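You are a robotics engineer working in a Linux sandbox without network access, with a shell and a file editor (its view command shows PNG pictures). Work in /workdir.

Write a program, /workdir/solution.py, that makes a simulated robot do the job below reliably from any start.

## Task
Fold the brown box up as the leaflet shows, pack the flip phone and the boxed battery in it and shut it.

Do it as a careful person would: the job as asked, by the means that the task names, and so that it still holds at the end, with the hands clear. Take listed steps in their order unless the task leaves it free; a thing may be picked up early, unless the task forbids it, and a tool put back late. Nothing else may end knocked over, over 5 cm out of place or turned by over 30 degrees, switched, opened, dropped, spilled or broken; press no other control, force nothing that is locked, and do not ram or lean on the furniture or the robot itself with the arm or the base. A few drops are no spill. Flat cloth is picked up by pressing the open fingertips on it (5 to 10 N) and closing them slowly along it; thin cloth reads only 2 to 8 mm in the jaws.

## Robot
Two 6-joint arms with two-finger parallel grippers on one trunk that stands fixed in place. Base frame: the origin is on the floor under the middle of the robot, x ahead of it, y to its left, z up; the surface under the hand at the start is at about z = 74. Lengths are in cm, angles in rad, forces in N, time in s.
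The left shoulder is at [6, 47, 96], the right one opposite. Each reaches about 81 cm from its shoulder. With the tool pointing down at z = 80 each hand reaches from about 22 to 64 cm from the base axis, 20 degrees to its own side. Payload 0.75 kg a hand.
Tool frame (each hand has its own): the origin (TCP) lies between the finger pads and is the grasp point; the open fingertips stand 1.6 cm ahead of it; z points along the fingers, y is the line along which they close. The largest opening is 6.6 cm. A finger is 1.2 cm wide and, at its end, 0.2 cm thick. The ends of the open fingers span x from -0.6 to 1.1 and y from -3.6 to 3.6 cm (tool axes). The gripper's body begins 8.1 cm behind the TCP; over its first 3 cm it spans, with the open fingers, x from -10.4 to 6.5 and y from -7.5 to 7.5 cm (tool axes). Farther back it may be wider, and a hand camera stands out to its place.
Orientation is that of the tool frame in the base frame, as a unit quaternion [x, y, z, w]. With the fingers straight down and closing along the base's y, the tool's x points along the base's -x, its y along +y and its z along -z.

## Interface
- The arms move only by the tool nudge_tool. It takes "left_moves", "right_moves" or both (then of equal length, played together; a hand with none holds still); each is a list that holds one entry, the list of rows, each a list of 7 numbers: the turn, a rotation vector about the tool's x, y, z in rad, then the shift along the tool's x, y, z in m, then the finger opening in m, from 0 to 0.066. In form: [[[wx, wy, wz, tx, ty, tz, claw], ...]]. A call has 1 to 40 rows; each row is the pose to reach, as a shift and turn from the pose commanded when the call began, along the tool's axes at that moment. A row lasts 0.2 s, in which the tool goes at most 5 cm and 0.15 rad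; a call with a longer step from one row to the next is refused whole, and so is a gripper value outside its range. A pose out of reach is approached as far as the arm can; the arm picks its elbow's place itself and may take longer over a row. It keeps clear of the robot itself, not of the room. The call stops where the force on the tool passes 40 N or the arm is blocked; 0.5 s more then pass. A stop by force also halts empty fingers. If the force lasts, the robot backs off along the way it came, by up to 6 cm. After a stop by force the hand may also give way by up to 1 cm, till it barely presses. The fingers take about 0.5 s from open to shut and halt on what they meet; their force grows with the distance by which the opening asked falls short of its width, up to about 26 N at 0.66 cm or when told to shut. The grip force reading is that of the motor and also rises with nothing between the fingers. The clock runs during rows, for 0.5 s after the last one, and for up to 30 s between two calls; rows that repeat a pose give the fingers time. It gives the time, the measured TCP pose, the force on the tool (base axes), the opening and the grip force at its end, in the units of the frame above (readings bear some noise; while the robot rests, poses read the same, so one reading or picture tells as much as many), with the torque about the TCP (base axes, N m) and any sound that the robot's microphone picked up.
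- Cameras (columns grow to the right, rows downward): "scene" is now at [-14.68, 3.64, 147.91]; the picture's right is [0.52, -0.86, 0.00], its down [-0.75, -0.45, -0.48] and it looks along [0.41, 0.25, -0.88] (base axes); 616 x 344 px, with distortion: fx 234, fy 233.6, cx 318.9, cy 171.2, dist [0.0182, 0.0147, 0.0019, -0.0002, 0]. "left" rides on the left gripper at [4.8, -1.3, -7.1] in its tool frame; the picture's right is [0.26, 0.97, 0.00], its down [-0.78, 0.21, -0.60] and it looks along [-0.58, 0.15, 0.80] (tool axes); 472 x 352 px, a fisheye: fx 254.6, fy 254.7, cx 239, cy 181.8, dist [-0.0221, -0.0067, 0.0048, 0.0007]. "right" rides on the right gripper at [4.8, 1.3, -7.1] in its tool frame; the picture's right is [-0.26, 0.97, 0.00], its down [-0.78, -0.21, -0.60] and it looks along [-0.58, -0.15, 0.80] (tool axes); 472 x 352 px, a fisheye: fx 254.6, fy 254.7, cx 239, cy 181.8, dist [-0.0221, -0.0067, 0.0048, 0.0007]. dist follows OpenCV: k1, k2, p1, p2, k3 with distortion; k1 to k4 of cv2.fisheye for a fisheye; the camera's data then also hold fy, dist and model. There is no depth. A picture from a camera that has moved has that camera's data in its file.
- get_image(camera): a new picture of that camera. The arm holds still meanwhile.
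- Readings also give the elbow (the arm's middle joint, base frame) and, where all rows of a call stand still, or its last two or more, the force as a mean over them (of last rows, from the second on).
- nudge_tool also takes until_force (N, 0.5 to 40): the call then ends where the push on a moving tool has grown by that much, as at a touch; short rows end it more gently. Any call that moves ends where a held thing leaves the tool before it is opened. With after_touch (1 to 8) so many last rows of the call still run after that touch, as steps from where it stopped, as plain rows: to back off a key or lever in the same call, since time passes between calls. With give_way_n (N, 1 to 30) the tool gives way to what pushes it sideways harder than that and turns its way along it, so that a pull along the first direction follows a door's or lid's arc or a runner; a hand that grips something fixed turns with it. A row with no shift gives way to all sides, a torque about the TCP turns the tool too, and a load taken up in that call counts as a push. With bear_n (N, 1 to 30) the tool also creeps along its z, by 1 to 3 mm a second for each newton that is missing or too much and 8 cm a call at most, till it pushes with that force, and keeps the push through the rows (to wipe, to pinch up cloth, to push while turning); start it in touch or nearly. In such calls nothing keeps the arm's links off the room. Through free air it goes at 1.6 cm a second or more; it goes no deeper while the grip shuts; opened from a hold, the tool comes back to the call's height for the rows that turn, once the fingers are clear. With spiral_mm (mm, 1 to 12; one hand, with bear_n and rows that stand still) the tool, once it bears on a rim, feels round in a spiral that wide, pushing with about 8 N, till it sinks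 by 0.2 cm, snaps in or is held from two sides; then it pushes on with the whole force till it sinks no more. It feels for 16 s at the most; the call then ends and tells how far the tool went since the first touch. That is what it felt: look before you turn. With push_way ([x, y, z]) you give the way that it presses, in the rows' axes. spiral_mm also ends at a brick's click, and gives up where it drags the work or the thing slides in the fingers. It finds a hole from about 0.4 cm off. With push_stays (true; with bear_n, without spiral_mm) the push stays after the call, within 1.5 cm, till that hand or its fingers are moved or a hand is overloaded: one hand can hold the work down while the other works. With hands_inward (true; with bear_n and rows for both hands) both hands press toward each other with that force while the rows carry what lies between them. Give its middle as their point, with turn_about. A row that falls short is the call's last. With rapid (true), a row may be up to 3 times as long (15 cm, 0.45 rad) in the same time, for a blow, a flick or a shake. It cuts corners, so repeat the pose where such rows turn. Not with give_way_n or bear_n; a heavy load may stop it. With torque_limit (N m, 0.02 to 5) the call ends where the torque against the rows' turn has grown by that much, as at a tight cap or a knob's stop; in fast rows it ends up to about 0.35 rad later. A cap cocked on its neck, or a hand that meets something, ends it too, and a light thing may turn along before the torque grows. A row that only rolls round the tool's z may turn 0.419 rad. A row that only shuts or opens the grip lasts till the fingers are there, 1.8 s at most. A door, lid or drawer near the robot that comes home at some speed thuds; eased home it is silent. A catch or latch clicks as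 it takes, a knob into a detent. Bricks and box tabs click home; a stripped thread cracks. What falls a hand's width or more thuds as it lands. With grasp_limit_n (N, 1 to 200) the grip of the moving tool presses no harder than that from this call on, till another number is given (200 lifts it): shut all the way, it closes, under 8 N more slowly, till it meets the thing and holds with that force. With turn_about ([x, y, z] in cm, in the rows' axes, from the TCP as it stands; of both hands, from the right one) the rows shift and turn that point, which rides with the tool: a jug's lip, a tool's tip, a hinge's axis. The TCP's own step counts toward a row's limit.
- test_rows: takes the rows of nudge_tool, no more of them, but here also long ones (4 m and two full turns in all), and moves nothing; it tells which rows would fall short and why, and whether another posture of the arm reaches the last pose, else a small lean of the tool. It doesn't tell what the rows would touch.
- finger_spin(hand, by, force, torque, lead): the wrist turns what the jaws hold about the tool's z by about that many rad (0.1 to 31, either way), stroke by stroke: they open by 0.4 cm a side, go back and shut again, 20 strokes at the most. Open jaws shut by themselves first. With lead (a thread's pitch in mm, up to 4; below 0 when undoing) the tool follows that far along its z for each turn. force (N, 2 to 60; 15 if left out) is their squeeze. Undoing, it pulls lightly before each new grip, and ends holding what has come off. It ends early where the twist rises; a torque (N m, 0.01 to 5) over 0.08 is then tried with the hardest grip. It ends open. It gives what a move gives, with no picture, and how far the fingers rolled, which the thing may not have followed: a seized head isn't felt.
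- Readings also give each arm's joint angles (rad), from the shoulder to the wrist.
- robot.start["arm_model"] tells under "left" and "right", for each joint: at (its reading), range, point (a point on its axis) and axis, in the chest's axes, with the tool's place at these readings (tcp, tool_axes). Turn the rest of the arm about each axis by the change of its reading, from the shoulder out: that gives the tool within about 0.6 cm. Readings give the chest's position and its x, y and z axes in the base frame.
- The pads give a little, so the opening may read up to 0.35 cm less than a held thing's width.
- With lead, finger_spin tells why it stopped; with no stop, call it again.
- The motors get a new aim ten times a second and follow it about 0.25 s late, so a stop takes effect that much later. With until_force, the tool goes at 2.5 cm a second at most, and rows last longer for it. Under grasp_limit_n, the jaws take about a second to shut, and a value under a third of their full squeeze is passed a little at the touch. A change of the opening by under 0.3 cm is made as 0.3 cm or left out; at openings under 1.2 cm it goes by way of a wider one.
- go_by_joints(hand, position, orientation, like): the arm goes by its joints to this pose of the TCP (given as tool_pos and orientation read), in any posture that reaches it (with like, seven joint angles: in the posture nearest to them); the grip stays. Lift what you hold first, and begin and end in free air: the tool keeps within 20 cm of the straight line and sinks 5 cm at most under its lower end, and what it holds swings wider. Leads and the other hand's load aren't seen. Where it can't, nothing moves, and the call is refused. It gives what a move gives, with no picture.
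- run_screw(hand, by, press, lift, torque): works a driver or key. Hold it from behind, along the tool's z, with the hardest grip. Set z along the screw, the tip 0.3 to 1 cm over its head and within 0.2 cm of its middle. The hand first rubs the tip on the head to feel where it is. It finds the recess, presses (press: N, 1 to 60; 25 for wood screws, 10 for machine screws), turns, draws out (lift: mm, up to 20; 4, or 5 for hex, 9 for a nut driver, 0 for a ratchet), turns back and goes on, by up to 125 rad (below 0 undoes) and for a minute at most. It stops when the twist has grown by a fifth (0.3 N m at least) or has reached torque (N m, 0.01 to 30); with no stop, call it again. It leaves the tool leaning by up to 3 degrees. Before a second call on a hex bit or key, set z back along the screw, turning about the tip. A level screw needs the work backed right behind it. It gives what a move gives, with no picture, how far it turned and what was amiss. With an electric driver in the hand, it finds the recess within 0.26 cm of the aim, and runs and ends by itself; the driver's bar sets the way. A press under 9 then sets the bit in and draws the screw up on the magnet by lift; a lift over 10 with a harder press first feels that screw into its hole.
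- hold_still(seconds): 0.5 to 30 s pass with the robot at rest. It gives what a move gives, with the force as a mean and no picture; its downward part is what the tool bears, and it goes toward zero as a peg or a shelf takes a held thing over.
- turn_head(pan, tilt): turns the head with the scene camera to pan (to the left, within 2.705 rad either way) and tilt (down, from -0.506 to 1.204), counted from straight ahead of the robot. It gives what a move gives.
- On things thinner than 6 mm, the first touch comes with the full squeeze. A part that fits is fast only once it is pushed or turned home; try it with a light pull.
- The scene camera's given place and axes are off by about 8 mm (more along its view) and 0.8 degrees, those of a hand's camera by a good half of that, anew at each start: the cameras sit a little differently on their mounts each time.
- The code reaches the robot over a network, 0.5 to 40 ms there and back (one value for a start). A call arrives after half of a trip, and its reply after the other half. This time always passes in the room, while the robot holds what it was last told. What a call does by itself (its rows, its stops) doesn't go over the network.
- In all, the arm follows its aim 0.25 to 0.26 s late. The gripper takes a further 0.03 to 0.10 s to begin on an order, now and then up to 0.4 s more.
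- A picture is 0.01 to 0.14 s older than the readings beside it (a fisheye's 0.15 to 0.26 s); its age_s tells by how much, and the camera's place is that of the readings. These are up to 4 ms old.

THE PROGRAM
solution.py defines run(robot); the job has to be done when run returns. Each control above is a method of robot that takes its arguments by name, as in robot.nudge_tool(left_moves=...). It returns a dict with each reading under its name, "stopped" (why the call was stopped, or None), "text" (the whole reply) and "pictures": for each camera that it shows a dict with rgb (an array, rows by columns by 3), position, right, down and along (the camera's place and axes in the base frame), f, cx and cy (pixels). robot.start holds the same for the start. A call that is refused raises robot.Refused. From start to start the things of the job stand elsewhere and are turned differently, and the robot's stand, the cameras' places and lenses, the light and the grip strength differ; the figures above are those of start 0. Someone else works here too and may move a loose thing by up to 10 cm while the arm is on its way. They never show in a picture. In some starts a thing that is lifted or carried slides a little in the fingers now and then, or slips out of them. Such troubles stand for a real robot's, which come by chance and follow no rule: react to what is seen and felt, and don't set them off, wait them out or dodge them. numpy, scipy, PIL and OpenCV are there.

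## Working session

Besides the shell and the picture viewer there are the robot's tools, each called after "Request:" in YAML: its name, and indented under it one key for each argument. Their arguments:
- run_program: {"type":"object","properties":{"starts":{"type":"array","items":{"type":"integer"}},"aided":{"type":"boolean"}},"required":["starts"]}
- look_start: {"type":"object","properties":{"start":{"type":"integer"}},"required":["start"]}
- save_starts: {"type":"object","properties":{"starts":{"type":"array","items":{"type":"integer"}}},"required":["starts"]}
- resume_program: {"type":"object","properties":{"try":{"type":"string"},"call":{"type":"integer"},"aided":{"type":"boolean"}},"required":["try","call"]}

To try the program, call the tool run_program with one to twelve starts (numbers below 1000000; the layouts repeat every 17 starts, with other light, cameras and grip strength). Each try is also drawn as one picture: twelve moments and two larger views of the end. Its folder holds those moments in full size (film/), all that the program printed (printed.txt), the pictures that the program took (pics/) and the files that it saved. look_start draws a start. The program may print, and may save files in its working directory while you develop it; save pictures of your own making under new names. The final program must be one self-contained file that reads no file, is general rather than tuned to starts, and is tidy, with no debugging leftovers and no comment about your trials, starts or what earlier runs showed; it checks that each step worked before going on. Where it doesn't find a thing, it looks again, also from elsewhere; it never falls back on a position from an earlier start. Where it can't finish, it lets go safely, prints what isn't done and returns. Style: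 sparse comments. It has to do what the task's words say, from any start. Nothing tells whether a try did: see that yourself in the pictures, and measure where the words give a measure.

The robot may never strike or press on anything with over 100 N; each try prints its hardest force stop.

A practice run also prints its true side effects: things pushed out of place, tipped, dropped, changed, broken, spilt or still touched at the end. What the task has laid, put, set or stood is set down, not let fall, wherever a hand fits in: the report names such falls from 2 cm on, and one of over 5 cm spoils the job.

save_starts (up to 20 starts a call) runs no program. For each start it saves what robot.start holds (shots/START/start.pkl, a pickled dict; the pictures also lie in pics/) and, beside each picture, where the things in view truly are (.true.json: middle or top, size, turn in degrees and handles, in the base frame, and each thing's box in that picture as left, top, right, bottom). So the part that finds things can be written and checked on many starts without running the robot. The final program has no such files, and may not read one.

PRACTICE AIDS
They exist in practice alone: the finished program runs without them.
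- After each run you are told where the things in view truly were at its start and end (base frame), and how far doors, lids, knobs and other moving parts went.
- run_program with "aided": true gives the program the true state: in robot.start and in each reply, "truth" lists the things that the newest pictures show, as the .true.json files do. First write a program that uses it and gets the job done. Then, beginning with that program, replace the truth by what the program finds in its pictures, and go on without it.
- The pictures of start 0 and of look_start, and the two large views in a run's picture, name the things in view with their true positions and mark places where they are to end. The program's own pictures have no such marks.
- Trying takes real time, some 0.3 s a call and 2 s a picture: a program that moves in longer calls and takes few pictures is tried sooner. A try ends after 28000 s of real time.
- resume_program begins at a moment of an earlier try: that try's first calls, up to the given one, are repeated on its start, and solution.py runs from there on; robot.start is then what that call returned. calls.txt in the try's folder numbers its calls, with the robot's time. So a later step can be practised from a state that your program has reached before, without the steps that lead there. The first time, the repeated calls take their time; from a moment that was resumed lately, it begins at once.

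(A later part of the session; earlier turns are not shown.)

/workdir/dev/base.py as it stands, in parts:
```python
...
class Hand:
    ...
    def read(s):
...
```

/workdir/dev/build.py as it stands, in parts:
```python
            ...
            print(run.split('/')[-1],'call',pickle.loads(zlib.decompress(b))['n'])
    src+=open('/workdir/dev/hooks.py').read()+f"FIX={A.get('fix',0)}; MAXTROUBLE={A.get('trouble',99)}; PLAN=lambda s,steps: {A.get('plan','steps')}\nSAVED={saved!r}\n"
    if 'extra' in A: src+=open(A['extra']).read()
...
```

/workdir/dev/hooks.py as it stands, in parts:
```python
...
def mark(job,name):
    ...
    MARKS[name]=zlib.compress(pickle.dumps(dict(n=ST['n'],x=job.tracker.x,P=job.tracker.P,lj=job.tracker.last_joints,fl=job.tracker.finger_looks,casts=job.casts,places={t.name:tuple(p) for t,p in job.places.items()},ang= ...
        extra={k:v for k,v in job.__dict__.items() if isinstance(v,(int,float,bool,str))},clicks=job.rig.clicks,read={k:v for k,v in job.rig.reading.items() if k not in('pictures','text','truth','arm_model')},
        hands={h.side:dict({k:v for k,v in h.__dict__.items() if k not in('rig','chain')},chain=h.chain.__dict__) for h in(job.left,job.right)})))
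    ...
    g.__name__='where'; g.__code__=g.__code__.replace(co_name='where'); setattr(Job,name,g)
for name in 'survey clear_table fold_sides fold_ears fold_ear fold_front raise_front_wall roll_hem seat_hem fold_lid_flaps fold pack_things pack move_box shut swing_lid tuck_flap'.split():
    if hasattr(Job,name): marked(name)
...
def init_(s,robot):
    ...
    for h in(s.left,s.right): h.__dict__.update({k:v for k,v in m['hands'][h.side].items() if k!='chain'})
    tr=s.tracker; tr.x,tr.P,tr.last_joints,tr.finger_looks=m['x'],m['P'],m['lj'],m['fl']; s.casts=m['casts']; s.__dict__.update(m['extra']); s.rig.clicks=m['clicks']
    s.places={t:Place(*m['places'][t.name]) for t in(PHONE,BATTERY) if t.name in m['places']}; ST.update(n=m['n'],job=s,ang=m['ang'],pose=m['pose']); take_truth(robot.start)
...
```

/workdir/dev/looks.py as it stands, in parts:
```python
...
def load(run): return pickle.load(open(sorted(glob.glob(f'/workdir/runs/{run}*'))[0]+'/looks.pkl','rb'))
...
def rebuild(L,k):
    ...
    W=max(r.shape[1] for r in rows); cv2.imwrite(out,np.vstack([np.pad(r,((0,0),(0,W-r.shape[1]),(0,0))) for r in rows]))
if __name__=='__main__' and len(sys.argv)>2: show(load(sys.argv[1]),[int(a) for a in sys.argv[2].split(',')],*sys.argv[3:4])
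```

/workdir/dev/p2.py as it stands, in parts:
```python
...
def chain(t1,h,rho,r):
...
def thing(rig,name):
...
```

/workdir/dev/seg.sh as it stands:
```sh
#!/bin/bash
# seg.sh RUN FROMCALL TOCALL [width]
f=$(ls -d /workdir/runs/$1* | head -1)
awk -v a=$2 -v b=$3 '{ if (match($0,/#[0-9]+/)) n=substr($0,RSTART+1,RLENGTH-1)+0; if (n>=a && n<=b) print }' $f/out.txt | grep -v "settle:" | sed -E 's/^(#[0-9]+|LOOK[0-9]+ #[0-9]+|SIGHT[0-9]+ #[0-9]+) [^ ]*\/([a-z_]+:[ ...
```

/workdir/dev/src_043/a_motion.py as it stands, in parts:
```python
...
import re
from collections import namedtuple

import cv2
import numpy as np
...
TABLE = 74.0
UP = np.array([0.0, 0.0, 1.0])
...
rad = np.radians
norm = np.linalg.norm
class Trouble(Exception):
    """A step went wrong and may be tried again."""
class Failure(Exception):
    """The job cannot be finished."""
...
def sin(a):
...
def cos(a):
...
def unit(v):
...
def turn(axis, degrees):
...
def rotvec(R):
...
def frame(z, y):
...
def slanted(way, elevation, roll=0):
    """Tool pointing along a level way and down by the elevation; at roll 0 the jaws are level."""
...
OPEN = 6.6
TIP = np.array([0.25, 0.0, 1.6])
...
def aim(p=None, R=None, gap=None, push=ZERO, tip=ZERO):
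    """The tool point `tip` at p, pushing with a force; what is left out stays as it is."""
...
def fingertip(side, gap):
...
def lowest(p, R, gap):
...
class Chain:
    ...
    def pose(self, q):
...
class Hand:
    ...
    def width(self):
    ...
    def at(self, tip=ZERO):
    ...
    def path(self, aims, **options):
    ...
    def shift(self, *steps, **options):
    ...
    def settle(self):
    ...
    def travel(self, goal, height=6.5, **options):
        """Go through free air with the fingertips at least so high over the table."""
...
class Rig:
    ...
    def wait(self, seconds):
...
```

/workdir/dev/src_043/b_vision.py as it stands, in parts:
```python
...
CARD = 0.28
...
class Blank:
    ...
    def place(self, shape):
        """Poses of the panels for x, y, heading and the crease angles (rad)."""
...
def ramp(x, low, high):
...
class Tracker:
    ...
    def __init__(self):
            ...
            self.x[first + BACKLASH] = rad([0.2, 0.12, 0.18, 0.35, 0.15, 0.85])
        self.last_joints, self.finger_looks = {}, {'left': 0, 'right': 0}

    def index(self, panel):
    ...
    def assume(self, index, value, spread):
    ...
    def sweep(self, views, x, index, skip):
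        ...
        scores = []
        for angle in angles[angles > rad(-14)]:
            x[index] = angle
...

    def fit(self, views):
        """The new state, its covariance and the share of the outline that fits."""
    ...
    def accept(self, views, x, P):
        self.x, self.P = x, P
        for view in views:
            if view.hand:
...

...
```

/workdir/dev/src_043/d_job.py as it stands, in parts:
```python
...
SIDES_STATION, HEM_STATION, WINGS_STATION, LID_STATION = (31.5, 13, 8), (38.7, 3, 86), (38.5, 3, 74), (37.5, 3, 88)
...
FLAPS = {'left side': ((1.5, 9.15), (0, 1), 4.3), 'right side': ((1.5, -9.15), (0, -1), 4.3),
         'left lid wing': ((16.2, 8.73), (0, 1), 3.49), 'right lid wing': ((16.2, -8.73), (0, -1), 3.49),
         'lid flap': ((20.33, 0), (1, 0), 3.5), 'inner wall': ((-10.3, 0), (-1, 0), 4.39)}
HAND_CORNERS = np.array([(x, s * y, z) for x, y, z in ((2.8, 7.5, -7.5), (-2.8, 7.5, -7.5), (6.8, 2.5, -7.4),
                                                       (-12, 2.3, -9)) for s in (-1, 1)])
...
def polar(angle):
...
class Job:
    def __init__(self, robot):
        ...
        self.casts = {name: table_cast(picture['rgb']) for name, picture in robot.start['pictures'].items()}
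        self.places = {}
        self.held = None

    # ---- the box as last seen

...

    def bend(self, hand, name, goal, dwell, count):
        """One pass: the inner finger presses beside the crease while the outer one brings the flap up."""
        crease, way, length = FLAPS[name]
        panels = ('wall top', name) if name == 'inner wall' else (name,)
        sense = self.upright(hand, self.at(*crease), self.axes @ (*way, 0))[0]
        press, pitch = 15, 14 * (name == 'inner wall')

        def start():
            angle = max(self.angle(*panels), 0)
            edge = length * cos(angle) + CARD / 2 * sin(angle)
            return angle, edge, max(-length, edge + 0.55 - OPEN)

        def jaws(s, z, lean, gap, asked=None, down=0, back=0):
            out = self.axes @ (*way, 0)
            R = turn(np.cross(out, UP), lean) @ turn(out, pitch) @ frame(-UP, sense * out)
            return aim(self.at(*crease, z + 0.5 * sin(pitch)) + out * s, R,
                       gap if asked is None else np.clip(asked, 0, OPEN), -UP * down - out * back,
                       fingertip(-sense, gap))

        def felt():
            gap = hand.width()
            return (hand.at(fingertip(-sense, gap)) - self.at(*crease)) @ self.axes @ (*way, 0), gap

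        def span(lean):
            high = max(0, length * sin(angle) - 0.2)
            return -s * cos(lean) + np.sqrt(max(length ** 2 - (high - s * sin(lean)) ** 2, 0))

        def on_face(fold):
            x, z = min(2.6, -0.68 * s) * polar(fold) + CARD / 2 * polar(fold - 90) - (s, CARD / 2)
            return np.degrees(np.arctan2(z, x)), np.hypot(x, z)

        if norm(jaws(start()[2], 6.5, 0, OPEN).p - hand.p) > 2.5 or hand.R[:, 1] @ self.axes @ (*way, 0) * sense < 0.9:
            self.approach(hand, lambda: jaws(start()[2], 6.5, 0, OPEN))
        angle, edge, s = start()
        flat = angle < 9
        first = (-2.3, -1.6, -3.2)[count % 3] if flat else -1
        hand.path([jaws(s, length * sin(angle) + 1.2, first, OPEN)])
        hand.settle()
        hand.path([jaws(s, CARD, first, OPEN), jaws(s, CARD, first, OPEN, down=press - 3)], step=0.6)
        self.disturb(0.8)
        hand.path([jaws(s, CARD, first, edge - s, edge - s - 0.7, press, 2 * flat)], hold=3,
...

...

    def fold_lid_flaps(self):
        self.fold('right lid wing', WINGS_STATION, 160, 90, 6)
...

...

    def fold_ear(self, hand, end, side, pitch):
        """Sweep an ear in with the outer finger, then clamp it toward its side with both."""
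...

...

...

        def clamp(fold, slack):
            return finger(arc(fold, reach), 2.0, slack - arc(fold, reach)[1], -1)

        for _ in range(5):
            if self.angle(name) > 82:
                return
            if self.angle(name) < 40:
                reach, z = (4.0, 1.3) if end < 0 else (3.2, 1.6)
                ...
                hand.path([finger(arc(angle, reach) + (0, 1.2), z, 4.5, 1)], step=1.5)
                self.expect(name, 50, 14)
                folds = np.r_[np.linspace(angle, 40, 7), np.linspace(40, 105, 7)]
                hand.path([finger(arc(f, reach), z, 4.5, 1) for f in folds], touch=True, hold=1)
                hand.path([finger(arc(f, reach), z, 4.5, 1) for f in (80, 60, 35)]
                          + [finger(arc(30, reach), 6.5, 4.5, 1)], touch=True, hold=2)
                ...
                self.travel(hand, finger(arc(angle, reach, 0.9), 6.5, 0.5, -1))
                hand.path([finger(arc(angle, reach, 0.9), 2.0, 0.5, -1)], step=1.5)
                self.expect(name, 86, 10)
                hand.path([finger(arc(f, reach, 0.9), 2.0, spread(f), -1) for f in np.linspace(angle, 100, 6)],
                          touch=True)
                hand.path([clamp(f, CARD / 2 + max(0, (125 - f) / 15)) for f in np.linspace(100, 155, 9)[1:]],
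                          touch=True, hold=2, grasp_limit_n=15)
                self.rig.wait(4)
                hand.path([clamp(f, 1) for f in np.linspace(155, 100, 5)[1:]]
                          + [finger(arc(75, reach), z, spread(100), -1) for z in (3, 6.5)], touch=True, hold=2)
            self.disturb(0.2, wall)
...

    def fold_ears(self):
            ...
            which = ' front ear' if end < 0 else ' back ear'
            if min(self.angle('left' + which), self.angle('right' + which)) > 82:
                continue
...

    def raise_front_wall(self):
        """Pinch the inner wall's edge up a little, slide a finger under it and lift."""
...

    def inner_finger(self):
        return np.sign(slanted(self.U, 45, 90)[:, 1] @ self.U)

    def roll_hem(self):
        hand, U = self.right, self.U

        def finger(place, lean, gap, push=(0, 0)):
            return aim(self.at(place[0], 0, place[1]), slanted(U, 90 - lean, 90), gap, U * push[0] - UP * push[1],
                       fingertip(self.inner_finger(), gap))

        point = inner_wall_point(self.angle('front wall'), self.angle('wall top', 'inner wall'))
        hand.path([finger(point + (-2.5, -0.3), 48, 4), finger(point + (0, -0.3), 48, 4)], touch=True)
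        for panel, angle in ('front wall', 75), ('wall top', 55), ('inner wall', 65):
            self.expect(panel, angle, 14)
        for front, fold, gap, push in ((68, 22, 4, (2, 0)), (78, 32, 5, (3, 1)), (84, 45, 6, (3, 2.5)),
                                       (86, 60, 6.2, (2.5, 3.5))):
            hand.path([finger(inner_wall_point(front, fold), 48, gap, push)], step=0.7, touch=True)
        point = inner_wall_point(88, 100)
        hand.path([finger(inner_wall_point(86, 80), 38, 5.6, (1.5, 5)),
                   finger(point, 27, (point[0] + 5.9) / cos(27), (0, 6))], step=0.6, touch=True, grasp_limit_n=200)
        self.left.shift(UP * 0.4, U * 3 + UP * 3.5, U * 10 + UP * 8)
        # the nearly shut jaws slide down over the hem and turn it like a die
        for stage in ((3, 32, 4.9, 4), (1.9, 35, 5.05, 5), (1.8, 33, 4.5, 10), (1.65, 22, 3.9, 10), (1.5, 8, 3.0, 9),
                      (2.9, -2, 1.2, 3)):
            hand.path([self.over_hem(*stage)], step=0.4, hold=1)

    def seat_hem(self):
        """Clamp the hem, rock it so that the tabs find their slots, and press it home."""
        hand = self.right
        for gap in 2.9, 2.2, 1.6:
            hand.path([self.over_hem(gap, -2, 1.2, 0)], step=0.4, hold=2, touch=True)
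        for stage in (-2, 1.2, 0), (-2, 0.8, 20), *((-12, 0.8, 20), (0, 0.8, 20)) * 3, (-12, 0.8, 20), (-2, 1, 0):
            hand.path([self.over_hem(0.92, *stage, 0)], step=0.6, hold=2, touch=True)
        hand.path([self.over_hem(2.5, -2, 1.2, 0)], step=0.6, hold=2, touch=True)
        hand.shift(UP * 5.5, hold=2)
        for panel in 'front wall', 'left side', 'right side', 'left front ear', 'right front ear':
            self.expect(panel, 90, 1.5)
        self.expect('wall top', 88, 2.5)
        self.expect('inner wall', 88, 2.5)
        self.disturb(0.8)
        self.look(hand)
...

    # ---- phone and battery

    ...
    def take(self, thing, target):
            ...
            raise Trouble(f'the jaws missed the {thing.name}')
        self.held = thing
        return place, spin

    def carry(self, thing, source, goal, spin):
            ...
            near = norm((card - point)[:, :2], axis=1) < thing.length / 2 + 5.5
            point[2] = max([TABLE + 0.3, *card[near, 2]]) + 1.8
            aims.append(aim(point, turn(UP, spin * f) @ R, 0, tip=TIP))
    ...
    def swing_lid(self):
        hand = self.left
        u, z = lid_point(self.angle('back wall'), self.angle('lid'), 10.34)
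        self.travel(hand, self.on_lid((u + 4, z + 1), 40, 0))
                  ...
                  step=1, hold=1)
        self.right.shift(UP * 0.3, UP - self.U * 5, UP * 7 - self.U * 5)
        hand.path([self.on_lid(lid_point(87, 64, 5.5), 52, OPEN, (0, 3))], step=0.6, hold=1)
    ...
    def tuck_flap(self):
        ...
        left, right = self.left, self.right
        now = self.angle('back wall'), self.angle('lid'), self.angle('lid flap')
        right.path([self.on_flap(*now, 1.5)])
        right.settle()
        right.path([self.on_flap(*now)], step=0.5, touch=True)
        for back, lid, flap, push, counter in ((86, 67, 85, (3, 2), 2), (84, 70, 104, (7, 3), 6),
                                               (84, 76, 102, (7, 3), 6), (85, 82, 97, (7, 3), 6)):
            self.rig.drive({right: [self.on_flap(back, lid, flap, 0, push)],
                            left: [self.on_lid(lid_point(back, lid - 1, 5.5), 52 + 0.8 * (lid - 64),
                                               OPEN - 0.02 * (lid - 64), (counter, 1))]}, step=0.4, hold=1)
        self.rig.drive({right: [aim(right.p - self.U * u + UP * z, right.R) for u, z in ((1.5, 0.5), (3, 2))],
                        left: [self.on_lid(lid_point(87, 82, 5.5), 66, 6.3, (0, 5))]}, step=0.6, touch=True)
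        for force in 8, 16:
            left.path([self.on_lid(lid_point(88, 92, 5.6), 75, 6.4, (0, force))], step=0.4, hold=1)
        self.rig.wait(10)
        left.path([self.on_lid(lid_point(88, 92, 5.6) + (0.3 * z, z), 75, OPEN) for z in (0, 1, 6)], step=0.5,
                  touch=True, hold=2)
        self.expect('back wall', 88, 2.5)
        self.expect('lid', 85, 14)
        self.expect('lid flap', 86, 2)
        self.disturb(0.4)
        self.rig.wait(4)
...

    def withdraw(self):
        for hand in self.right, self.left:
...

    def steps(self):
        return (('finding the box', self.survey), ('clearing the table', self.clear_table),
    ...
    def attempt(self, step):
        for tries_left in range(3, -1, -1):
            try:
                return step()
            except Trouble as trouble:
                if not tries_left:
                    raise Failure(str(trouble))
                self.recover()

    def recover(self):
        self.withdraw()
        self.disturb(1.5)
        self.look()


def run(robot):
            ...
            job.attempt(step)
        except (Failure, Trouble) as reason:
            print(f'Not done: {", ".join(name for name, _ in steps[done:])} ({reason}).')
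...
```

```bash
cd /workdir && grep -h " ! #" runs/04[0-4]_*/out.txt | sed -E 's/#[0-9]+//; s/row [0-9]+/row N/g; s/[0-9]+(\.[0-9]+)?/N/g' | sort | uniq -c | sort -rn | cut -c1-230 | head -20; for r in 043_start2 043_start4 043_start7; do grep -A1 "held thing left" runs/$r/out.txt | grep -o "fold_ear:[0-9]* [lr]\|raise_front_wall:[0-9]* [lr]\|lift_lid:[0-9]* [lr]\|swing_lid:[0-9]* [lr]" | sort | uniq -c; grep -h "let_go" runs/$r/out.txt | cut -c1-140; done; dev/seg.sh 043_start7 261 360 120 | grep "fold_ear\|LOOK" | cut -c1-125 | head -60
```

```text
     15    !  stopped in row N (right hand): the held thing left the tool; the commanded pose is now the measured one
     15    !  stopped in row N (left hand): the held thing left the tool; the commanded pose is now the measured one
      9    !  stopped in row N (left hand): the force on the tool passed its limit at N N (the readings are from after the stop); the commanded pose is now the measured one
      3    !  stopped in row N (right hand): the force on the tool passed its limit at N N (the readings are from after the stop); the commanded pose is now the measured one
      2    !  heard: click, click
#337 fold_ears:1251/let_go:1090 l [ 9.3 -1.7 10. ] e [-0.1 -0.2  0. ] g6.60 F [ 1. -2. -4.] 
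#384 fold_ears:1251/let_go:1090 r [-8.7  0.2  9.8] e [ 0.1  0.2 -0.2] g6.56 F [-2. -0. -4.] 
#278 fold_ears:1251/let_go:1090 l [ 9.1 -1.2  9.8] e [-0.4  0.3 -0.2] g6.58 F [-2. -0. -4.] 
#323 fold_ears:1251/let_go:1090 r [-8.7  0.1  9.7] e [ 0.1  0.1 -0.3] g6.58 F [ 0. -0. -5.] 
#312 fold_ears:1251/let_go:1090 l [ 9.6 -1.4 10.1] e [0.2 0.2 0.2] g6.60 F [ 0.  1. -5.] 
#356 fold_ears:1251/let_go:1090 r [-8.7  0.3  9.5] e [ 0.1  0.3 -0.5] g6.60 F [-2.  0. -5.] lfe=55
LOOK39 #261 bend:1159 ok [0.95 0.77] dpose [0.4 0.1 0 ] rfe=-11(+4.4) rs=88(-1.5) rbe=-12(+2.0)
MARK fold_ears.0 261 t=422
LOOK40 #264 approach:970 ok [0.93 0.77] dpose [0.4 0.2 -0.1]
LOOK41 #274 carry_box:1061 ok [0.99 0.99] dpose [0.3 0 -0.1] rfe=-11(+2.9)
LOOK42 #277 approach:970 ok [0.9 0.99] dpose [0.3 -0 -0.1]
MARK fold_ear.0 281 t=452
LOOK43 #284 approach:970 ok [0.99 0.99] dpose [0.3 0.1 -0.1]
#285 fold_ear:1214 r [-8.1 13.5 5.5] e [0.2 0.2 0 ] g4.51 F [0 1 3] 
#288 fold_ear:1216 r [-8.4 13.2 1 ] e [-0.2 -0.1 -0.3] g4.51 F [1 2 4] 
#289 fold_ear:1219 r [-5.8 5 0.9] e [-0.9 -0.2 -0.4] g4.54 F [-9 -17 7] ls=94 lfe=94
#290 fold_ear:1220 r [-9.1 7.5 6.1] e [-0.1 -0.1 -0.4] g4.51 F [0 -1 -5] 
LOOK44 #292 fold_ear:1238 ok [0.96 0.97] dpose [0.4 0 -0.2] ls=94(-3.8) lfe=94(-3.6)
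MARK fold_ear.1 292 t=463
LOOK45 #295 approach:970 ok [0.97 0.98] dpose [0.4 0 -0.2]
#296 fold_ear:1214 r [-9.5 -11.7 5.4] e [-0.2 -0.2 -0.1] g4.51 F [2 -0 3] 
#299 fold_ear:1216 r [-9.2 -11.1 1.4] e [0.1 0.3 0.1] g4.51 F [1 1 3] 
#300 fold_ear:1219 r [-5.2 -5.4 1.5] e [-0.2 -0.2 0.2] g4.51 F [-7 -10 3] rfe=105 rs=83
#301 fold_ear:1220 r [-9 -7.6 6.3] e [0 0 -0.2] g4.51 F [0 0 -4] rfe=52
LOOK46 #303 fold_ear:1238 ok [0.98 0.98] dpose [0.4 0 -0.3] rfe=52(+0.8)
#305 fold_ear:1228 r [-8.9 -8.4 2 ] e [0 0 0] g0.58 F [1 2 3] 
#306 fold_ear:1230 r [-5.6 -5.8 1.8] e [-0.2 0 -0.2] g4.75 F [-9 -10 2] rfe=100
#307 fold_ear:1232 r [-2.7 -7.6 2 ] e [-0.4 -0 -0 ] g1.92 F [-9 -11 2] rfe=155 rs=86
#309 fold_ear:1235 r [-7.1 -6.2 5.9] e [-0.2 -0.1 -0.6] g4.82 F [-0 -1 -4] rfe=90
LOOK47 #311 fold_ear:1238 ok [0.96 0.99] dpose [0.4 0.1 -0.3] rfe=90(+0.5)
LOOK48 #317 approach:970 ok [0.98 0.99] dpose [0.4 0.1 -0.3]
MARK fold_ear.2 321 t=502
LOOK49 #324 approach:970 ok [0.97 0.99] dpose [0.3 0 -0.2]
#325 fold_ear:1214 l [7.7 12.6 5.5] e [0.1 0 0 ] g4.49 F [0 -2 2] 
#326 fold_ear:1216 l [7.7 12.5 1.7] e [0.1 -0 0.1] g4.49 F [-0 -2 2] 
#327 fold_ear:1219 l [6.3 6.1 1.3] e [1.2 0.3 -0.3] g4.63 F [-11 20 8] lbe=89 ls=92 lfe=92
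#328 fold_ear:1220 l [8.4 7.7 6.5] e [0.1 -0.1 -0 ] g4.49 F [-1 1 -4] lbe=44 lfe=61
LOOK50 #330 fold_ear:1238 ok [0.99 0.98] dpose [0.3 -0 0.4] lbe=44(+0.4) lfe=61(+33.7)FIXED
#332 fold_ear:1228 l [8.8 8.9 2.2] e [-0 0.1 0.2] g0.55 F [1 -1 4] 
#333 fold_ear:1230 l [5.6 5.8 2 ] e [0.1 -0 0 ] g4.46 F [-4 6 2] lbe=101
#334 fold_ear:1232 l [2.8 7.4 1.9] e [0.1 -0.1 -0.1] g1.78 F [-4 8 2] lbe=155 ls=91 box[38.1 3.2 85 ]
#336 fold_ear:1235 l [6.8 6.3 6.4] e [0 0.1 -0.1] g4.61 F [-2 0 -5] lbe=90
LOOK51 #338 fold_ear:1238 ok [0.98 0.96] dpose [0.2 0 0.3] lbe=90(+0.1)
MARK fold_ear.3 338 t=526
LOOK52 #341 approach:970 ok [0.94 0.97] dpose [0.3 0 0.2]
#342 fold_ear:1214 l [8.4 -11.4 5.6] e [-0 0 0.1] g4.61 F [-8 6 2] 
#343 fold_ear:1216 l [8.6 -11.2 1.3] e [0.1 0.2 -0.3] g4.61 F [-4 3 2] 
#344 fold_ear:1219 l [5.6 -6.6 1.8] e [0.4 -0.6 0.2] g4.61 F [-7 10 2] rs=89 fw=2 rbe=108 TILT2
#345 fold_ear:1220 l [8.5 -8.4 6.3] e [0.2 -0.3 -0.2] g4.61 F [-1 0 -4] fw=-0 rbe=54
LOOK53 #347 fold_ear:1238 ok [0.99 0.96] dpose [0.2 -0 0.1] rbe=54(-0.5)
#349 fold_ear:1228 l [8.8 -8.5 2.1] e [0.1 -0.1 0.1] g0.48 F [-0 1 3] 
#350 fold_ear:1230 l [5.4 -5.8 2.1] e [-0 0.1 0.1] g4.46 F [-8 9 3] rs=87 rbe=101
#351 fold_ear:1232 l [2.7 -7.7 2.1] e [0.1 -0.2 0.1] g1.68 F [-9 10 2] rs=89 rbe=158 ls=89
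#353 fold_ear:1235 l [6.7 -6.1 6.3] e [-0.1 0.1 -0.2] g4.61 F [-0 0 -4] rs=86 rbe=92 lfe=59
LOOK54 #355 fold_ear:1238 ok [0.95 0.97] dpose [0.3 -0 0.1] rbe=92(+1.2)
```

```bash
cd /workdir && grep -c FAILED runs/044_*/out.txt; python3 - <<'EOF'
import re
p='/workdir/src/d_job.py'; s=open(p).read()
def rep(a,b,n=1):
    global s
    assert s.count(a)==n,(a,s.count(a)); s=s.replace(a,b)

rep("""        self.places = {}
        self.held = None
""","""        self.places = {}
        self.held = None
        self.creased = set()
""")

# ---- bend
a=s.index("    def bend(self"); b=s.index("    def fold_lid_flaps")
s=s[:a]+'''    def bend(self, hand, name, goal, dwell, count):
        """One pass: the inner finger presses beside the crease while the outer one brings the flap up."""
        crease, way, length = FLAPS[name]
        panels, pitch = (('wall top', name), 14) if name == 'inner wall' else ((name,), 0)
        sense = self.upright(hand, self.at(*crease), self.axes @ (*way, 0))[0]
        # joint friction takes up part of the push where the hand leans toward its shoulder
        extra = max(-2, 7 * unit((self.at(*crease) - hand.chain.points[1])[:2]) @ self.axes[:2, :2] @ way)

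        def start():
            angle = max(self.angle(*panels), 0)
            edge = length * cos(angle) + CARD / 2 * sin(angle)
            return angle, edge, max(-length, edge + 0.55 - OPEN)

        def jaws(s, z, lean, gap, squeeze=0, down=0, back=0):
            out = self.axes @ (*way, 0)
            R = turn(np.cross(out, UP), lean) @ turn(out, pitch) @ frame(-UP, sense * out)
            down += extra * ramp(lean, 0, 35) * down / 15
            return aim(self.at(*crease, z + 0.5 * sin(pitch)) + out * s, R, np.clip(gap - squeeze, 0, OPEN),
                       -UP * down - out * back, fingertip(-sense, gap))

        def felt():
            gap = hand.width()
            return (hand.at(fingertip(-sense, gap)) - self.at(*crease)) @ self.axes @ (*way, 0), gap

        def span(lean):
            high = max(0, length * sin(angle) - 0.2)
            return -s * cos(lean) + np.sqrt(max(length ** 2 - (high - s * sin(lean)) ** 2, 0))

        def on_face(fold):
            x, z = min(2.6, -0.68 * s) * polar(fold) + CARD / 2 * polar(fold - 90) - (s, CARD / 2)
            return np.degrees(np.arctan2(z, x)), np.hypot(x, z)

        if norm(jaws(start()[2], 6.5, 0, OPEN).p - hand.p) > 2.5 or hand.R[:, 1] @ self.axes @ (*way, 0) * sense < 0.9:
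            self.approach(hand, lambda: jaws(start()[2], 6.5, 0, OPEN))
        angle, edge, s = start()
        flat = angle < 7
        first = (-3.2, -2.4, -4)[count % 3] if flat else -1
        back = flat * (2 if pitch and count % 2 == 0 else 6)
        hand.path([jaws(s, length * sin(angle) + 1.2, first, OPEN)])
        hand.settle()
        hand.path([jaws(s, CARD, first, OPEN), jaws(s, CARD, first, OPEN, down=12)], step=0.6)
        self.disturb(0.8 + back / 10)
        hand.path([jaws(s, CARD, first, edge - s, 0.7, 15, back)], hold=3,
                  grasp_limit_n=200 if flat else 12 if angle < 27 else 16)
        s, gap = felt()
        if angle < 27:
            lean = 32 if flat or pitch else 40
            self.expect(name, *((angle + 4, 3.5) if pitch else (angle + 16, 11)))
            leans = np.r_[np.arange(first + 1, 5, 1.0), np.linspace(6, lean, 8)]
            hand.path([jaws(s, CARD, f, span(f), 1.3, 15, back * ramp(f, 22, 8)) for f in leans], hold=6,
                      grasp_limit_n=12)
        else:
            self.expect(name, max(angle, 0.54 * goal), 11)
            if name.endswith('side'):
                self.expect(name.replace('side', 'front ear'), -18, 9)
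                self.expect(name.replace('side', 'back ear'), -18, 9)
            lean, narrow = on_face(min(goal, 120))
            gaps = [(f, max(span(f), narrow)) for f in np.linspace(0, lean, 9)[1:]]
            hand.path([jaws(s, CARD, f, g, 0.6, 15) for f, g in gaps]
                      + [jaws(s, CARD, lean, g, 0.5, 15) for g in np.arange(gaps[-1][1] - 0.5, narrow, -0.5)])
            gaps = [on_face(fold) for fold in np.linspace(min(goal, 120), goal, 4)]
            hand.path([jaws(s, CARD, f, g, 0.35, 15) for f, g in gaps], hold=2, grasp_limit_n=200)
            lean = gaps[-1][0]
            self.rig.wait(dwell)
        s, gap = felt()
        hand.path([jaws(s, CARD, lean, g, down=8) for g in np.linspace(gap, OPEN, int((OPEN - gap) / 0.5) + 2)]
                  + [jaws(s, CARD, lean / 2, OPEN, down=8), jaws(s, CARD + 0.5, 5, OPEN), jaws(s, 6.5, 0, OPEN)],
                  touch=True, hold=2)
        self.look(hand)

    def fold(self, name, station, goal, enough, dwell):
        """Creases keep about 0.6 of a bend, so each is bent well past its place, and farther if it springs back."""
        tries = 0
        for count in range(14):
            angle = self.angle(name)
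            if angle > enough - 1.5 * tries:
                return
            tries += angle > 0.8 * enough
            self.move_box(station, 3 if count else 2)
            self.bend(self.left, name, goal + min(tries * max(enough - angle, 2), 10), dwell, count)
        raise Trouble(f'the {name} does not stay up')

    def fold_sides(self):
        x, y, angle = self.pose()
        nearest = 31.5 + 10 * max(sin(angle), 0) ** 2
        self.fold('left side', (max(nearest, min(x, 38)), np.clip(y, 12, 17), angle), 148, 86.5, 12)
        self.fold('right side', SIDES_STATION, 150, 86.5, 12)

'''+s[b:]

# ---- ears
rep("""            if self.angle(name) > 82:
                return
            if self.angle(name) < 40:""","""            if self.ear_is_in(name):
                return
            if self.angle(name) < 40:""")
rep("""                hand.path([finger(arc(f, reach), z, 4.5, 1) for f in folds], touch=True, hold=1)
                hand.path([finger(arc(f, reach), z, 4.5, 1) for f in (80, 60, 35)]""",
"""                # the finger rises on its way, so that the ear does not drag on the base or catch in the slot
                hand.path([finger(arc(f, reach), z + 0.5 * ramp(f, 20, 90), 4.5, 1) for f in folds], touch=True, hold=1)
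                hand.path([finger(arc(f, reach), z + 0.5, 4.5, 1) for f in (80, 60, 35)]""")
rep("self.expect(name, 50, 14)","self.expect(name, 52, 16)")
rep("""                hand.path([finger(arc(angle, reach, 0.9), 2.0, 0.5, -1)], step=1.5)
                self.expect(name, 86, 10)
                hand.path([finger(arc(f, reach, 0.9), 2.0, spread(f), -1) for f in np.linspace(angle, 100, 6)],
                          touch=True)
""","""                hand.path([finger(arc(angle, reach, 0.9), 1.7, 0.5, -1)], step=1.5)
                self.expect(name, 84, 11)
                hand.path([finger(arc(f, reach, 0.9), z, spread(f), -1)
                           for f, z in np.linspace((angle, 1.7), (100, 2.1), 6)], touch=True)
""")
rep("return finger(arc(fold, reach), 2.0, slack","return finger(arc(fold, reach), 2.1, slack")
rep("""                self.rig.wait(4)
                hand.path([clamp(f, 1)""","""                self.rig.wait(4)
                self.creased.add(name)
                hand.path([clamp(f, 1)""")
rep("""    def fold_ear(self, hand, end""","""    def ear_is_in(self, name):
        return name in self.creased and self.angle(name) > 82

    def fold_ear(self, hand, end""")
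rep("if min(self.angle('left' + which), self.angle('right' + which)) > 82:","if self.ear_is_in('left' + which) and self.ear_is_in('right' + which):")

# ---- hem
a=s.index("    def raise_front_wall(self"); b=s.index("    # ---- phone and battery")
s=s[:a]+'''    def inner_finger(self):
        return np.sign(slanted(self.U, 45, 90)[:, 1] @ self.U)

    def lower_finger(self, place, elevation, gap=OPEN):
        return aim(self.at(place[0], 0, place[1]), slanted(self.U, elevation, 90), gap,
                   tip=fingertip(-self.inner_finger(), gap))

    def upper_finger(self, place, lean, gap, push=(0, 0)):
        return aim(self.at(place[0], 0, place[1]), slanted(self.U, 90 - lean, 90), gap,
                   self.U * push[0] - UP * push[1], fingertip(self.inner_finger(), gap))

    def over_hem(self, gap, lean, z, down):
        """The jaws astride the front wall, with the inner finger's tip so high."""
        return self.upper_finger((-5.7 + gap * cos(lean), z), lean, gap, (0, down))

    def face_front_wall(self):
        """The left hand holds the base and the right one waits before the front wall."""
        self.move_box(HEM_STATION, 2)
        for count in range(6):
            if self.angle('front wall', 'wall top', 'inner wall') < 10.5:
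                self.park(self.left)
                self.bend(self.right, 'inner wall', 0, 0, count)
                self.move_box(HEM_STATION, 2)
        self.travel(self.right, self.lower_finger((-16.5, 6.5), 50))
        self.hold_down(self.left, 2.2, 0, -1, 48, 2, 18)
        self.approach(self.right, lambda: self.lower_finger((-16.5, 6.5), 50))

    def raise_front_wall(self):
        """Slide a finger under the inner wall's edge and lift."""
        hand, lower = self.right, self.lower_finger
        hand.path([lower((-16, 1.3), 33)])
        hand.settle()
        hand.path([lower((-15.7, 0.15), 33), lower((-14.3, 0.15), 33)], step=0.5, touch=True)
        self.expect('front wall', 40, 15)
        self.expect('wall top', 9, 2.5)
        hand.path([lower((-13.7, 0.8), 33), lower((-13, 2), 33), lower((-12.3, 3.2), 35)]
                  + [lower(inner_wall_point(front, 22, 2), 40, 4) for front in (35, 50, 65, 80)],
                  step=0.6, touch=True, hold=2)
        self.rig.wait(4)
        hand.path([lower(inner_wall_point(front, 15, 2), 42, 4) for front in (65, 45, 25)] + [lower((-15, 5), 45)],
                  touch=True, hold=2)
        self.disturb(0.3, 'inner wall')
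        self.look(hand)
        if self.angle('front wall') < 28:
            raise Trouble('the front wall did not come up')

    def roll_hem(self):
        """The upper finger rolls the inner wall over while the lower one backs the front wall."""
        hand, finger = self.right, self.upper_finger
        upright, curl = self.angle('front wall'), min(self.angle('wall top', 'inner wall'), 100)
        point = inner_wall_point(upright, curl)
        hand.path([finger(point + (-2.5, curl / 60 - 0.6), 48, 4), finger(point + (0, curl / 150 - 0.4), 48, 4)],
                  touch=True)
        for panel, angle in ('front wall', 65), ('wall top', 50), ('inner wall', 45):
            self.expect(panel, angle, 15)
        for front, fold, gap, push in ((68, 22, 4, (2, 0)), (78, 32, 5, (3, 1)), (84, 45, 6, (3, 2.5)),
                                       (86, 60, 6.2, (2.5, 3.5))):
            point = inner_wall_point(max(front, upright), max(fold, curl))
            hand.path([finger(point, 48, gap, push)], step=0.7, touch=True)
        point = inner_wall_point(88, 100)
        hand.path([finger(inner_wall_point(86, max(80, curl)), 38, 5.6, (1.5, 5)),
                   finger(point, 27, (point[0] + 5.9) / cos(27), (0, 6))], step=0.6, touch=True, grasp_limit_n=200)
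        self.left.shift(UP * 0.4, self.U * 3 + UP * 3.5, self.U * 10 + UP * 8)
        hand.path([self.over_hem(3.6, 14, 3.7, 7), self.over_hem(3.3, 3, 3.0, 8)], step=0.4, hold=1)
        for down in 8, 13, 18:
            hand.path([self.over_hem(3, -2, 2.1, down)], step=0.4, hold=2)
            if self.local(hand.at(hand.tip))[2] < 2.7:
                return
        raise Trouble('the inner wall does not go down')

    def seat_hem(self):
        """Clamp the hem and rock it, so that the tabs find their slots."""
        hand = self.right
        for gap, z, down in (2.7, 1.6, 3), (2.2, 1.3, 0), (1.6, 1.2, 0):
            hand.path([self.over_hem(gap, -2, z, down)], step=0.4, hold=2, touch=True)
        for lean, z, down in (-2, 1.2, 0), (-2, 0.8, 20), *((-12, 0.8, 20), (0, 0.8, 20)) * 4:
            hand.path([self.over_hem(0.92, lean, z, down)._replace(gap=0)], step=0.6, hold=2, touch=True)
            if self.rig.clicks >= 2 or hand.width() < 0.45:
                break
        hand.path([self.over_hem(0.92, -2, 1, 0)._replace(gap=0)], step=0.6, hold=1, touch=True)
        hand.path([self.over_hem(2.5, -2, 1.2, 0)], step=0.6, hold=2, touch=True)
        hand.shift(UP * 5.5, hold=2)
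        if self.rig.clicks >= 2:
            self.expect_hem(81)
        self.disturb(0.8)
        self.look(hand)

    def expect_hem(self, top):
        for panel in 'front wall', 'left side', 'right side', 'left front ear', 'right front ear':
            self.expect(panel, 90, 1)
        self.expect('wall top', top, 2)
        self.expect('inner wall', 179 - top, 2)

    def press_hem(self):
        hand = self.right

        def tips(z, down=0):
            return aim(self.at(-4.9, 0, 4.43 + z), slanted(self.U, 90), OPEN, -UP * down, TIP)

        self.approach(hand, lambda: tips(2.5))
        hand.path([tips(1)])
        hand.settle()
        hand.path([tips(0), tips(0, 15), tips(0, 27)], step=0.5, hold=2)
        hand.path([tips(0.5), tips(2.5)], touch=True, hold=2)
        self.expect_hem(90)
        self.disturb(0.3)
        self.look(hand)

    def fold_front(self):
        for _ in range(3):
            if self.rig.clicks >= 2:
                break
            if self.angle('front wall') > 78 and self.angle('wall top', 'inner wall') > 150:
                self.approach(self.right, lambda: self.over_hem(2.7, -2, 6.5, 0))
            else:
                self.face_front_wall()
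                if self.angle('front wall') < 28:
                    self.raise_front_wall()
                self.roll_hem()
            self.seat_hem()
        if self.rig.clicks < 2:
            raise Trouble('the tabs did not click home')
        self.press_hem()
        self.park(self.right)

'''+s[b:]

rep("        self.held = thing\n","        self.held = thing, place, R\n")
rep("point[2] = max([TABLE + 0.3, *card[near, 2]]) + 1.8","point[2] = max([TABLE + 0.3, *card[near, 2]]) + 1.6")

# ---- lid
a=s.index("        u, z = lid_point(self.angle('back wall'), self.angle('lid'), 10.34)"); b=s.index("        self.right.shift(UP * 0.3, UP - self.U * 5")
s=s[:a]+'''        now = self.angle('back wall'), self.angle('lid')
        stages = [stage for stage in LID_SWING if stage[0] + stage[1] > min(sum(now), 135)]
        u, z = lid_point(*now, 10.34)
        self.travel(hand, self.on_lid((u + 4, z + 1), 40, 0))
        if sum(now) < 45:
            z = max(2.3, z - 3.3)
            hand.path([self.on_lid((u + 3, z), 40, 0), self.on_lid((u - 1.6, z), 40, 0)], step=1.5)
        else:
            hand.path([self.on_lid(lid_point(*now, 7) + (2.5, 1), 40, 0)], step=1.5)
        self.expect('back wall', 50, 14)
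        self.expect('lid', 35, 14)
        hand.path([self.on_lid(lid_point(back, lid, reach), elevation, gap, (2, 0))
                   for back, lid, reach, elevation, gap in stages], step=1, hold=1)
'''+s[b:]
rep("""HAND_CORNERS =""","""# back wall, lid, the finger's place on the lid, the tool's elevation and its opening
LID_SWING = ((27, 3, 8.5, 38, 0), (38, 6, 8.3, 36, 0), (55, 10, 8, 35, 0), (68, 18, 7.5, 35, 2), (80, 25, 6.5, 35, 3),
             (90, 27, 6, 38, 5), (90, 40, 5.7, 43, OPEN), (89, 55, 5.5, 50, OPEN))
HAND_CORNERS =""")
rep("""(84, 70, 104, (7, 3), 6),
                                               (84, 76, 102, (7, 3), 6), (85, 82, 97, (7, 3), 6)):""","""(84, 70, 102, (5.5, 3), 4.5),
                                               (84, 76, 101, (5.5, 3), 4.5), (85, 82, 97, (5.5, 3), 4.5)):""")
rep("""        self.expect('back wall', 88, 2.5)
        self.expect('lid', 85, 14)
        self.expect('lid flap', 86, 2)
""","""        self.expect('back wall', 78, 11)
        self.expect('lid', 80, 14)
        self.expect('lid flap', 82, 2.9)
""")

a=s.index("    def withdraw(self"); b=s.index("    def steps(self")
s=s[:a]+'''    def put_back(self):
        (thing, place, R), self.held = self.held, None
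        hand = self.hand_for(thing)
        if hand.width() > thing.width - 0.6:
            self.carry(thing, hand.at(TIP), place.p, np.degrees(rotvec(R @ hand.R.T)[2]))
            self.set_down(thing, place.p, hand.R)

    def withdraw(self):
        """Put down what is held, ease off, draw both hands back along their fingers and park them."""
        if self.held:
            with suppress(Trouble):
                self.put_back()
        for hand in self.right, self.left:
            if lowest(hand.p, hand.R, hand.gap) < self.safe_height():
                with suppress(Trouble):
                    hand.path([aim(hand.at(), hand.R, hand.gap)], touch=True)
                    hand.path([aim(gap=min(OPEN, hand.width() + 1.2))], hold=2, touch=True)
                    hand.shift(UP - 4 * hand.R[:, 2], UP * 5 - 4 * hand.R[:, 2])
        for hand in self.right, self.left:
            with suppress(Trouble):
                self.park(hand)

'''+s[b:]
rep("""        for tries_left in range(3, -1, -1):
            try:
                return step()
            except Trouble as trouble:
                if not tries_left:
                    raise Failure(str(trouble))
                self.recover()

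    def recover(self):
        self.withdraw()
        self.disturb(1.5)
        self.look()
""","""        for tries_left in range(5, -1, -1):
            try:
                return step()
            except Trouble as trouble:
                if not tries_left:
                    raise Failure(str(trouble))
                self.recover()

    def recover(self):
        self.withdraw()
        if self.tracker.found:
            self.disturb(1.5)
            with suppress(Trouble):
                self.look(self.left, self.right)
""")
rep("except (Failure, Trouble) as reason:","except Failure as reason:")
open(p,'w').write(s)

p='/workdir/src/a_motion.py'; s=open(p).read()
rep("from collections import namedtuple\n","from collections import namedtuple\nfrom contextlib import suppress\n")
open(p,'w').write(s)
p='/workdir/src/b_vision.py'; s=open(p).read()
rep("        for angle in angles[angles > rad(-14)]:","        for angle in angles[angles > min(rad(-14), self.x[index] - 2 * spread * (self.x[index] < 0) * 1.5)]:")
rep("        for angle in angles[angles > min(rad(-14), self.x[index] - 2 * spread * (self.x[index] < 0) * 1.5)]:","        for angle in angles[(angles > rad(-14)) | (self.x[index] < 0)]:")
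rep("self.last_joints, self.finger_looks = {}, {'left': 0, 'right': 0}","self.last_joints, self.finger_looks, self.found = {}, {'left': 0, 'right': 0}, False")
rep("        self.x, self.P = x, P\n        for view in views:","        self.x, self.P, self.found = x, P, True\n        for view in views:")
open(p,'w').write(s)
p='/workdir/dev/hooks.py'; s=open(p).read()
rep("if isinstance(v,(int,float,bool,str))}","if isinstance(v,(int,float,bool,str,set))}")
rep("tr=s.tracker; tr.x,tr.P,tr.last_joints","tr=s.tracker; tr.found=True; tr.x,tr.P,tr.last_joints")
rep("fold_front raise_front_wall roll_hem seat_hem","fold_front raise_front_wall roll_hem seat_hem press_hem")
open(p,'w').write(s)
EOF
cat dev/mock.py | head -90
```

```text
runs/044_start10/out.txt:0
runs/044_start12/out.txt:0
runs/044_start2/out.txt:0
runs/044_start3/out.txt:0
runs/044_start5/out.txt:0
runs/044_start8/out.txt:0
# dry run of src/ on an ideal robot with fake vision: python3 dev/mock.py START...
import traceback,sys,pickle,json,glob,os,time
for f in sorted(glob.glob('/workdir/src/?_*.py')): exec(compile(open(f).read(),f,'exec'),globals())
from scipy.spatial import cKDTree
np.set_printoptions(precision=1,suppress=True,linewidth=200)
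def boxpts(x,y,z,h=1.2):
    g=np.array(np.meshgrid(*[np.linspace(a,b,max(2,int((b-a)/h)+1)) for a,b in(x,y,z)])).reshape(3,-1).T
    return g[np.any((g==g.min(0))|(g==g.max(0)),1)]
BODY=np.vstack([boxpts((-2.8,2.8),(-7.5,7.5),(-10.5,-7.5)),boxpts((-2.8,2.8),(-3.5,3.5),(-20,-10.5)),boxpts((4.5,6.8),(-2.5,2.5),(-9.8,-7.4)),boxpts((-12,-7),(-2.3,2.3),(-14,-9))])
def fingers(g): return np.array([[x,k*(g/2+y),1.6-b] for b in np.arange(0,7.6,1.) for x in(-.23-.35*b,.25,.74+.21*b) for y in(.09*b,.23+.41*b) for k in(-1,1)])
def cloud(ch,q,g):
    p,R,P,A=ch.forward(q); arm=np.array([P[4]+(P[2]-P[4])*t+2.8*np.array(o) for t in np.linspace(0,1,16) for o in[(1,0,0),(-1,0,0),(0,1,0),(0,-1,0),(0,0,1),(0,0,-1)]])
    return p+BODY@R.T,p+fingers(g)@R.T,arm,np.linalg.norm(P[4]-P[1])
def where(): return '/'.join('%s:%d'%(f.name,f.lineno) for f in traceback.extract_stack() if 'd_job' in f.filename and f.name not in('run','attempt','<lambda>'))[-60:]
class Robot:
    class Refused(Exception): pass
    def __init__(s,S): s.start=S; s.r=dict(S,stopped=None,text=''); s.n=0; s.t=0; s.pics=0
    def nudge_tool(s,**kw):
        s.n+=1
        for k in('left','right'):
            if k+'_moves' in kw:
                rows=np.array(kw[k+'_moves'][0]); assert len(rows)<=40 and rows[:,6].min()>=0 and rows[:,6].max()<=.066+1e-9
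                d=np.diff(np.vstack([0*rows[0],rows]),axis=0); assert norm(d[:,3:6],axis=1).max()<.05,where()
                for a,b in zip(np.vstack([0*rows[0],rows]),rows): assert norm(rotvec(rot(a[:3]).T@rot(b[:3])))<.15,where()
        s.t+=.2*len(rows)+.5; return s.r
    def hold_still(s,seconds): s.n+=1; s.t+=seconds; return s.r
    def turn_head(s,pan,tilt): return s.r
    def test_rows(s,**kw): return s.r
_send=Rig.send
def send(s,rows,options):
    W['robot'].r=r=dict(W['robot'].r); job=W['job']; m=dict(hands=99,plate=99,table=99,leaflet=99,reach=99,q5=99,card=99,wall=99)
    card=cKDTree(job.card_points())
    for row in rows:
        C={h:cloud(h.chain,*((row[h][2][0],row[h][1].gap) if h in row else (h.q,h.gap))) for h in(s.left,s.right)}
        m['hands']=min(m['hands'],cKDTree(np.vstack(C[s.left][:3])).query(np.vstack(C[s.right][:3]))[0].min())
        for h in row:
            X=np.vstack(C[h][:3]); m['plate']=min(m['plate'],np.maximum(X[:,0]-18.5,X[:,2]-83.3).min()); m['table']=min(m['table'],C[h][0][:,2].min()-74)
            m['leaflet']=min(m['leaflet'],np.maximum(58+.35*(X[:,2]-74)-X[:,0],np.maximum(-X[:,1],X[:,1]-45)).min()); m['reach']=min(m['reach'],60.6-C[h][3]); m['q5']=min(m['q5'],abs(row[h][2][0][4])*10)
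            m['card']=min(m['card'],card.query(C[h][0])[0].min()+1); m['wall']=min(m['wall'],60-np.vstack(C[h][:2])[:,1].max())
    bad={k:round(float(v),1) for k,v in m.items() if v<dict(q5=3.5).get(k,2)}
    if bad: print('  call',W['robot'].n,[h.side for h in row],bad,where())
    for h,(cmd,a,(q,load,way)) in rows[-1].items():
        k=h.side; qq=np.array(r[k+'_joint angles'],float); qq[JOINTS]=q; p,R=h.chain.pose(q); g=a.gap
        for t,pl in W['things'].items():
            if g<t.width and norm((pl.p-p-R@TIP)[:2])<2 and (p+R@TIP)[2]<TABLE+1.5 and W['held'] is None and t.hand==k: W['held']=(t,h,R.T@(pl.p-p),R.T@heading(pl.heading))
        if W['held'] and W['held'][1] is h:
            t,_,d,e=W['held']; e=R@e; W['things'][t]=Place(p+R@d,np.degrees(np.arctan2(e[1],e[0])))
            if g>t.width: W['held']=None
            g=max(g,t.width)
        r.update({k+'_tool_pos':list(p),k+'_orientation':list(Rotation.from_matrix(R).as_quat()),k+'_joint angles':list(qq),k+'_gripper_width':g})
    if 'seat_hem' in where(): r['text']='heard: click'
    else: r['text']=''
    _send(s,rows,options)
Rig.send=send
def view(s,hand=None): W['robot'].pics+=1; return namedtuple('V','hand')(hand)
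def track(s,views):
    tr=s.tracker
    for i in range(3,17):
        if tr.P[i,i]>rad(3)**2 and tr.blank.names[i-2].split()[-1] in('side','wing','lid'): tr.x[i]+=rad(5)
    tr.P[:17,:17]=np.eye(17)*1e-6; return True
def find_box(s,view):
    if not W.get('found'): s.tracker.x[:3]=W['pose']; W['found']=1
    return True
def locate_finely(tr,view,thing,centre,size,floor): pl=W['things'][thing]; return Place(np.r_[pl.p[:2],floor],pl.heading),.8
Job.view,Job.track,Job.find_box=view,track,find_box
_init=Job.__init__
def init(s,robot): _init(s,robot); W['job']=s
Job.__init__=init
_rec=Job.recover
def rec(s): print('  TROUBLE',sys.exc_info()[1],[f'{f.name}:{f.lineno}' for f in traceback.extract_tb(sys.exc_info()[2])][1:7]); raise SystemExit
Job.recover=rec
if os.path.exists('/workdir/dev/mock_extra.py'): exec(open('/workdir/dev/mock_extra.py').read())
for n in sys.argv[1:]:
    S=pickle.load(open(f'/workdir/shots/{n}/start.pkl','rb'))
    T=json.load(open(glob.glob(f'/workdir/shots/{n}/pics/*scene.true.json')[0])); T={t['name']:t for t in (T if isinstance(T,list) else T['things'])}
    b=T['brown box']; W=dict(robot=Robot(S),pose=np.r_[b['centre'][:2],rad(b['yaw']+90)],held=None,things={t:Place(np.r_[T[t.name]['centre'][:2],TABLE],T[t.name]['yaw']+90*(t is BATTERY)) for t in(PHONE,BATTERY)})
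    print('start',n,W['pose']*[1,1,57.3],*[(p.p[:2],p.heading) for p in W['things'].values()]); t0=time.time()
    try: run(W['robot'])
    except SystemExit: pass
    print('  end calls',W['robot'].n,'t %.0f'%W['robot'].t,'pics',W['robot'].pics,'cpu %.0f'%(time.time()-t0))
```

```bash
cd /workdir && sed -i 's/flat = angle < 7/flat = angle < 9/' src/d_job.py && sed -i "s/    if 'seat_hem' in where(): r\['text'\]='heard: click'/    if 'seat_hem' in where() and any(row[h][1].push[2]<-15 for h in row): r['text']='heard: click, click'/; s/tr.P\[:17,:17\]=np.eye(17)\*1e-6; return True/tr.P[:17,:17]=np.eye(17)*1e-6; tr.found=True\n    if 'tuck_flap' in where(): tr.x[tr.index('lid')]=rad(93); tr.x[tr.index('back wall')]=rad(87)\n    return True/" dev/mock.py && timeout 500 python3 dev/mock.py 3 2>&1 | cut -c1-170 | tail -30; cat > /tmp/t.py <<'EOF'
exec(open('/workdir/dev/looks.py').read().split("if __name__")[0])
for run,k in ('043_start2',121),('043_start4',89):
    L=load(run); tr,views=rebuild(L,k)
    for n,a,s in ('back wall',78,11),('lid',80,14),('lid flap',82,2.9): tr.assume(tr.index(n),rad(a),rad(s))
    t=time.time(); x,P,sh=tr.fit(views); print(np.degrees([x[tr.index(n)] for n in('back wall','lid','lid flap')]),sh,time.time()-t)
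for run,ks in ('044_start2',[16,18]),('044_start5',[19]),('044_start8',[16,17]),('044_start10',[20,21]),('044_start12',[17]):
    L=load(run)
    for k in ks:
        tr,views=rebuild(L,k); N=('left side','left front ear','left back ear')
        for n in N[1:]: tr.assume(tr.index(n),rad(-18),rad(9))
        t=time.time(); x,P,sh=tr.fit(views); print(run,k,np.degrees([x[tr.index(n)] for n in N]),[L['looks'][k]['ang'][n] for n in N],np.array(sh),'%.1f'%(time.time()-t))
EOF
python3 /tmp/t.py
```

```text
start 3 [ 36.3  21.3 -18. ] (array([39.7, 38.2]), -33.0) (array([38.4, -2.6]), 97.0)
  call 0 ['right'] {'reach': 1.1} survey:163/park:158
  call 87 ['left'] {'q5': 3.5} fold_sides:357/fold:350/bend:320
  call 92 ['left'] {'q5': 3.4} fold_sides:357/fold:350/bend:329
  call 99 ['left'] {'q5': 3.4} fold_sides:357/fold:350/bend:329
  call 100 ['left'] {'q5': 3.5} fold_sides:357/fold:350/bend:332
  call 102 ['left'] {'q5': 3.5} fold_sides:357/fold:350/bend:336
  call 144 ['left'] {'hands': 1.4} fold_ears:435/fold_ear:403
  call 188 ['right'] {'table': 1.8} fold_front:558/raise_front_wall:473
  TROUBLE the tabs did not click home ['fold_front:562']
  end calls 256 t 532 pics 121 cpu 9
[90.34 85.87 81.58] [np.float64(0.6737908823614815), np.float64(1.0), np.float64(0.9191716417695398)] 1.6910500526428223
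[98.37 77.49 81.8 ] [np.float64(0.9715710287566458), np.float64(0.5313148356914932), np.float64(0.9370450558899885)] 1.8503689765930176
044_start2 16 [ 86.5  -11.    -8.57] [86.8, -8.4, -8.5] [0.91 0.89] 1.2
044_start2 18 [ 92.22 -36.   -34.04] [92.8, -34.1, -34.3] [0.97 0.86] 1.2
044_start5 19 [ 88.98 -24.76 -23.5 ] [90.0, -23.6, -23.6] [0.97 0.98] 1.2
044_start8 16 [ 86.17 -15.26  -5.31] [85.7, -3.6, -4.0] [0.88 0.94] 1.2
044_start8 17 [ 91.08 -22.96 -29.77] [91.6, -29.7, -29.7] [0.97 0.95] 1.1
044_start10 20 [ 85.48 -10.92  -9.62] [86.4, -9.7, -9.7] [0.96 0.99] 1.0
044_start10 21 [ 92.87 -37.75 -36.43] [93.5, -36.6, -36.7] [0.99 0.97] 1.0
044_start12 17 [ 87.93 -18.8  -16.6 ] [88.6, -17.1, -17.1] [0.95 0.99] 1.0
```

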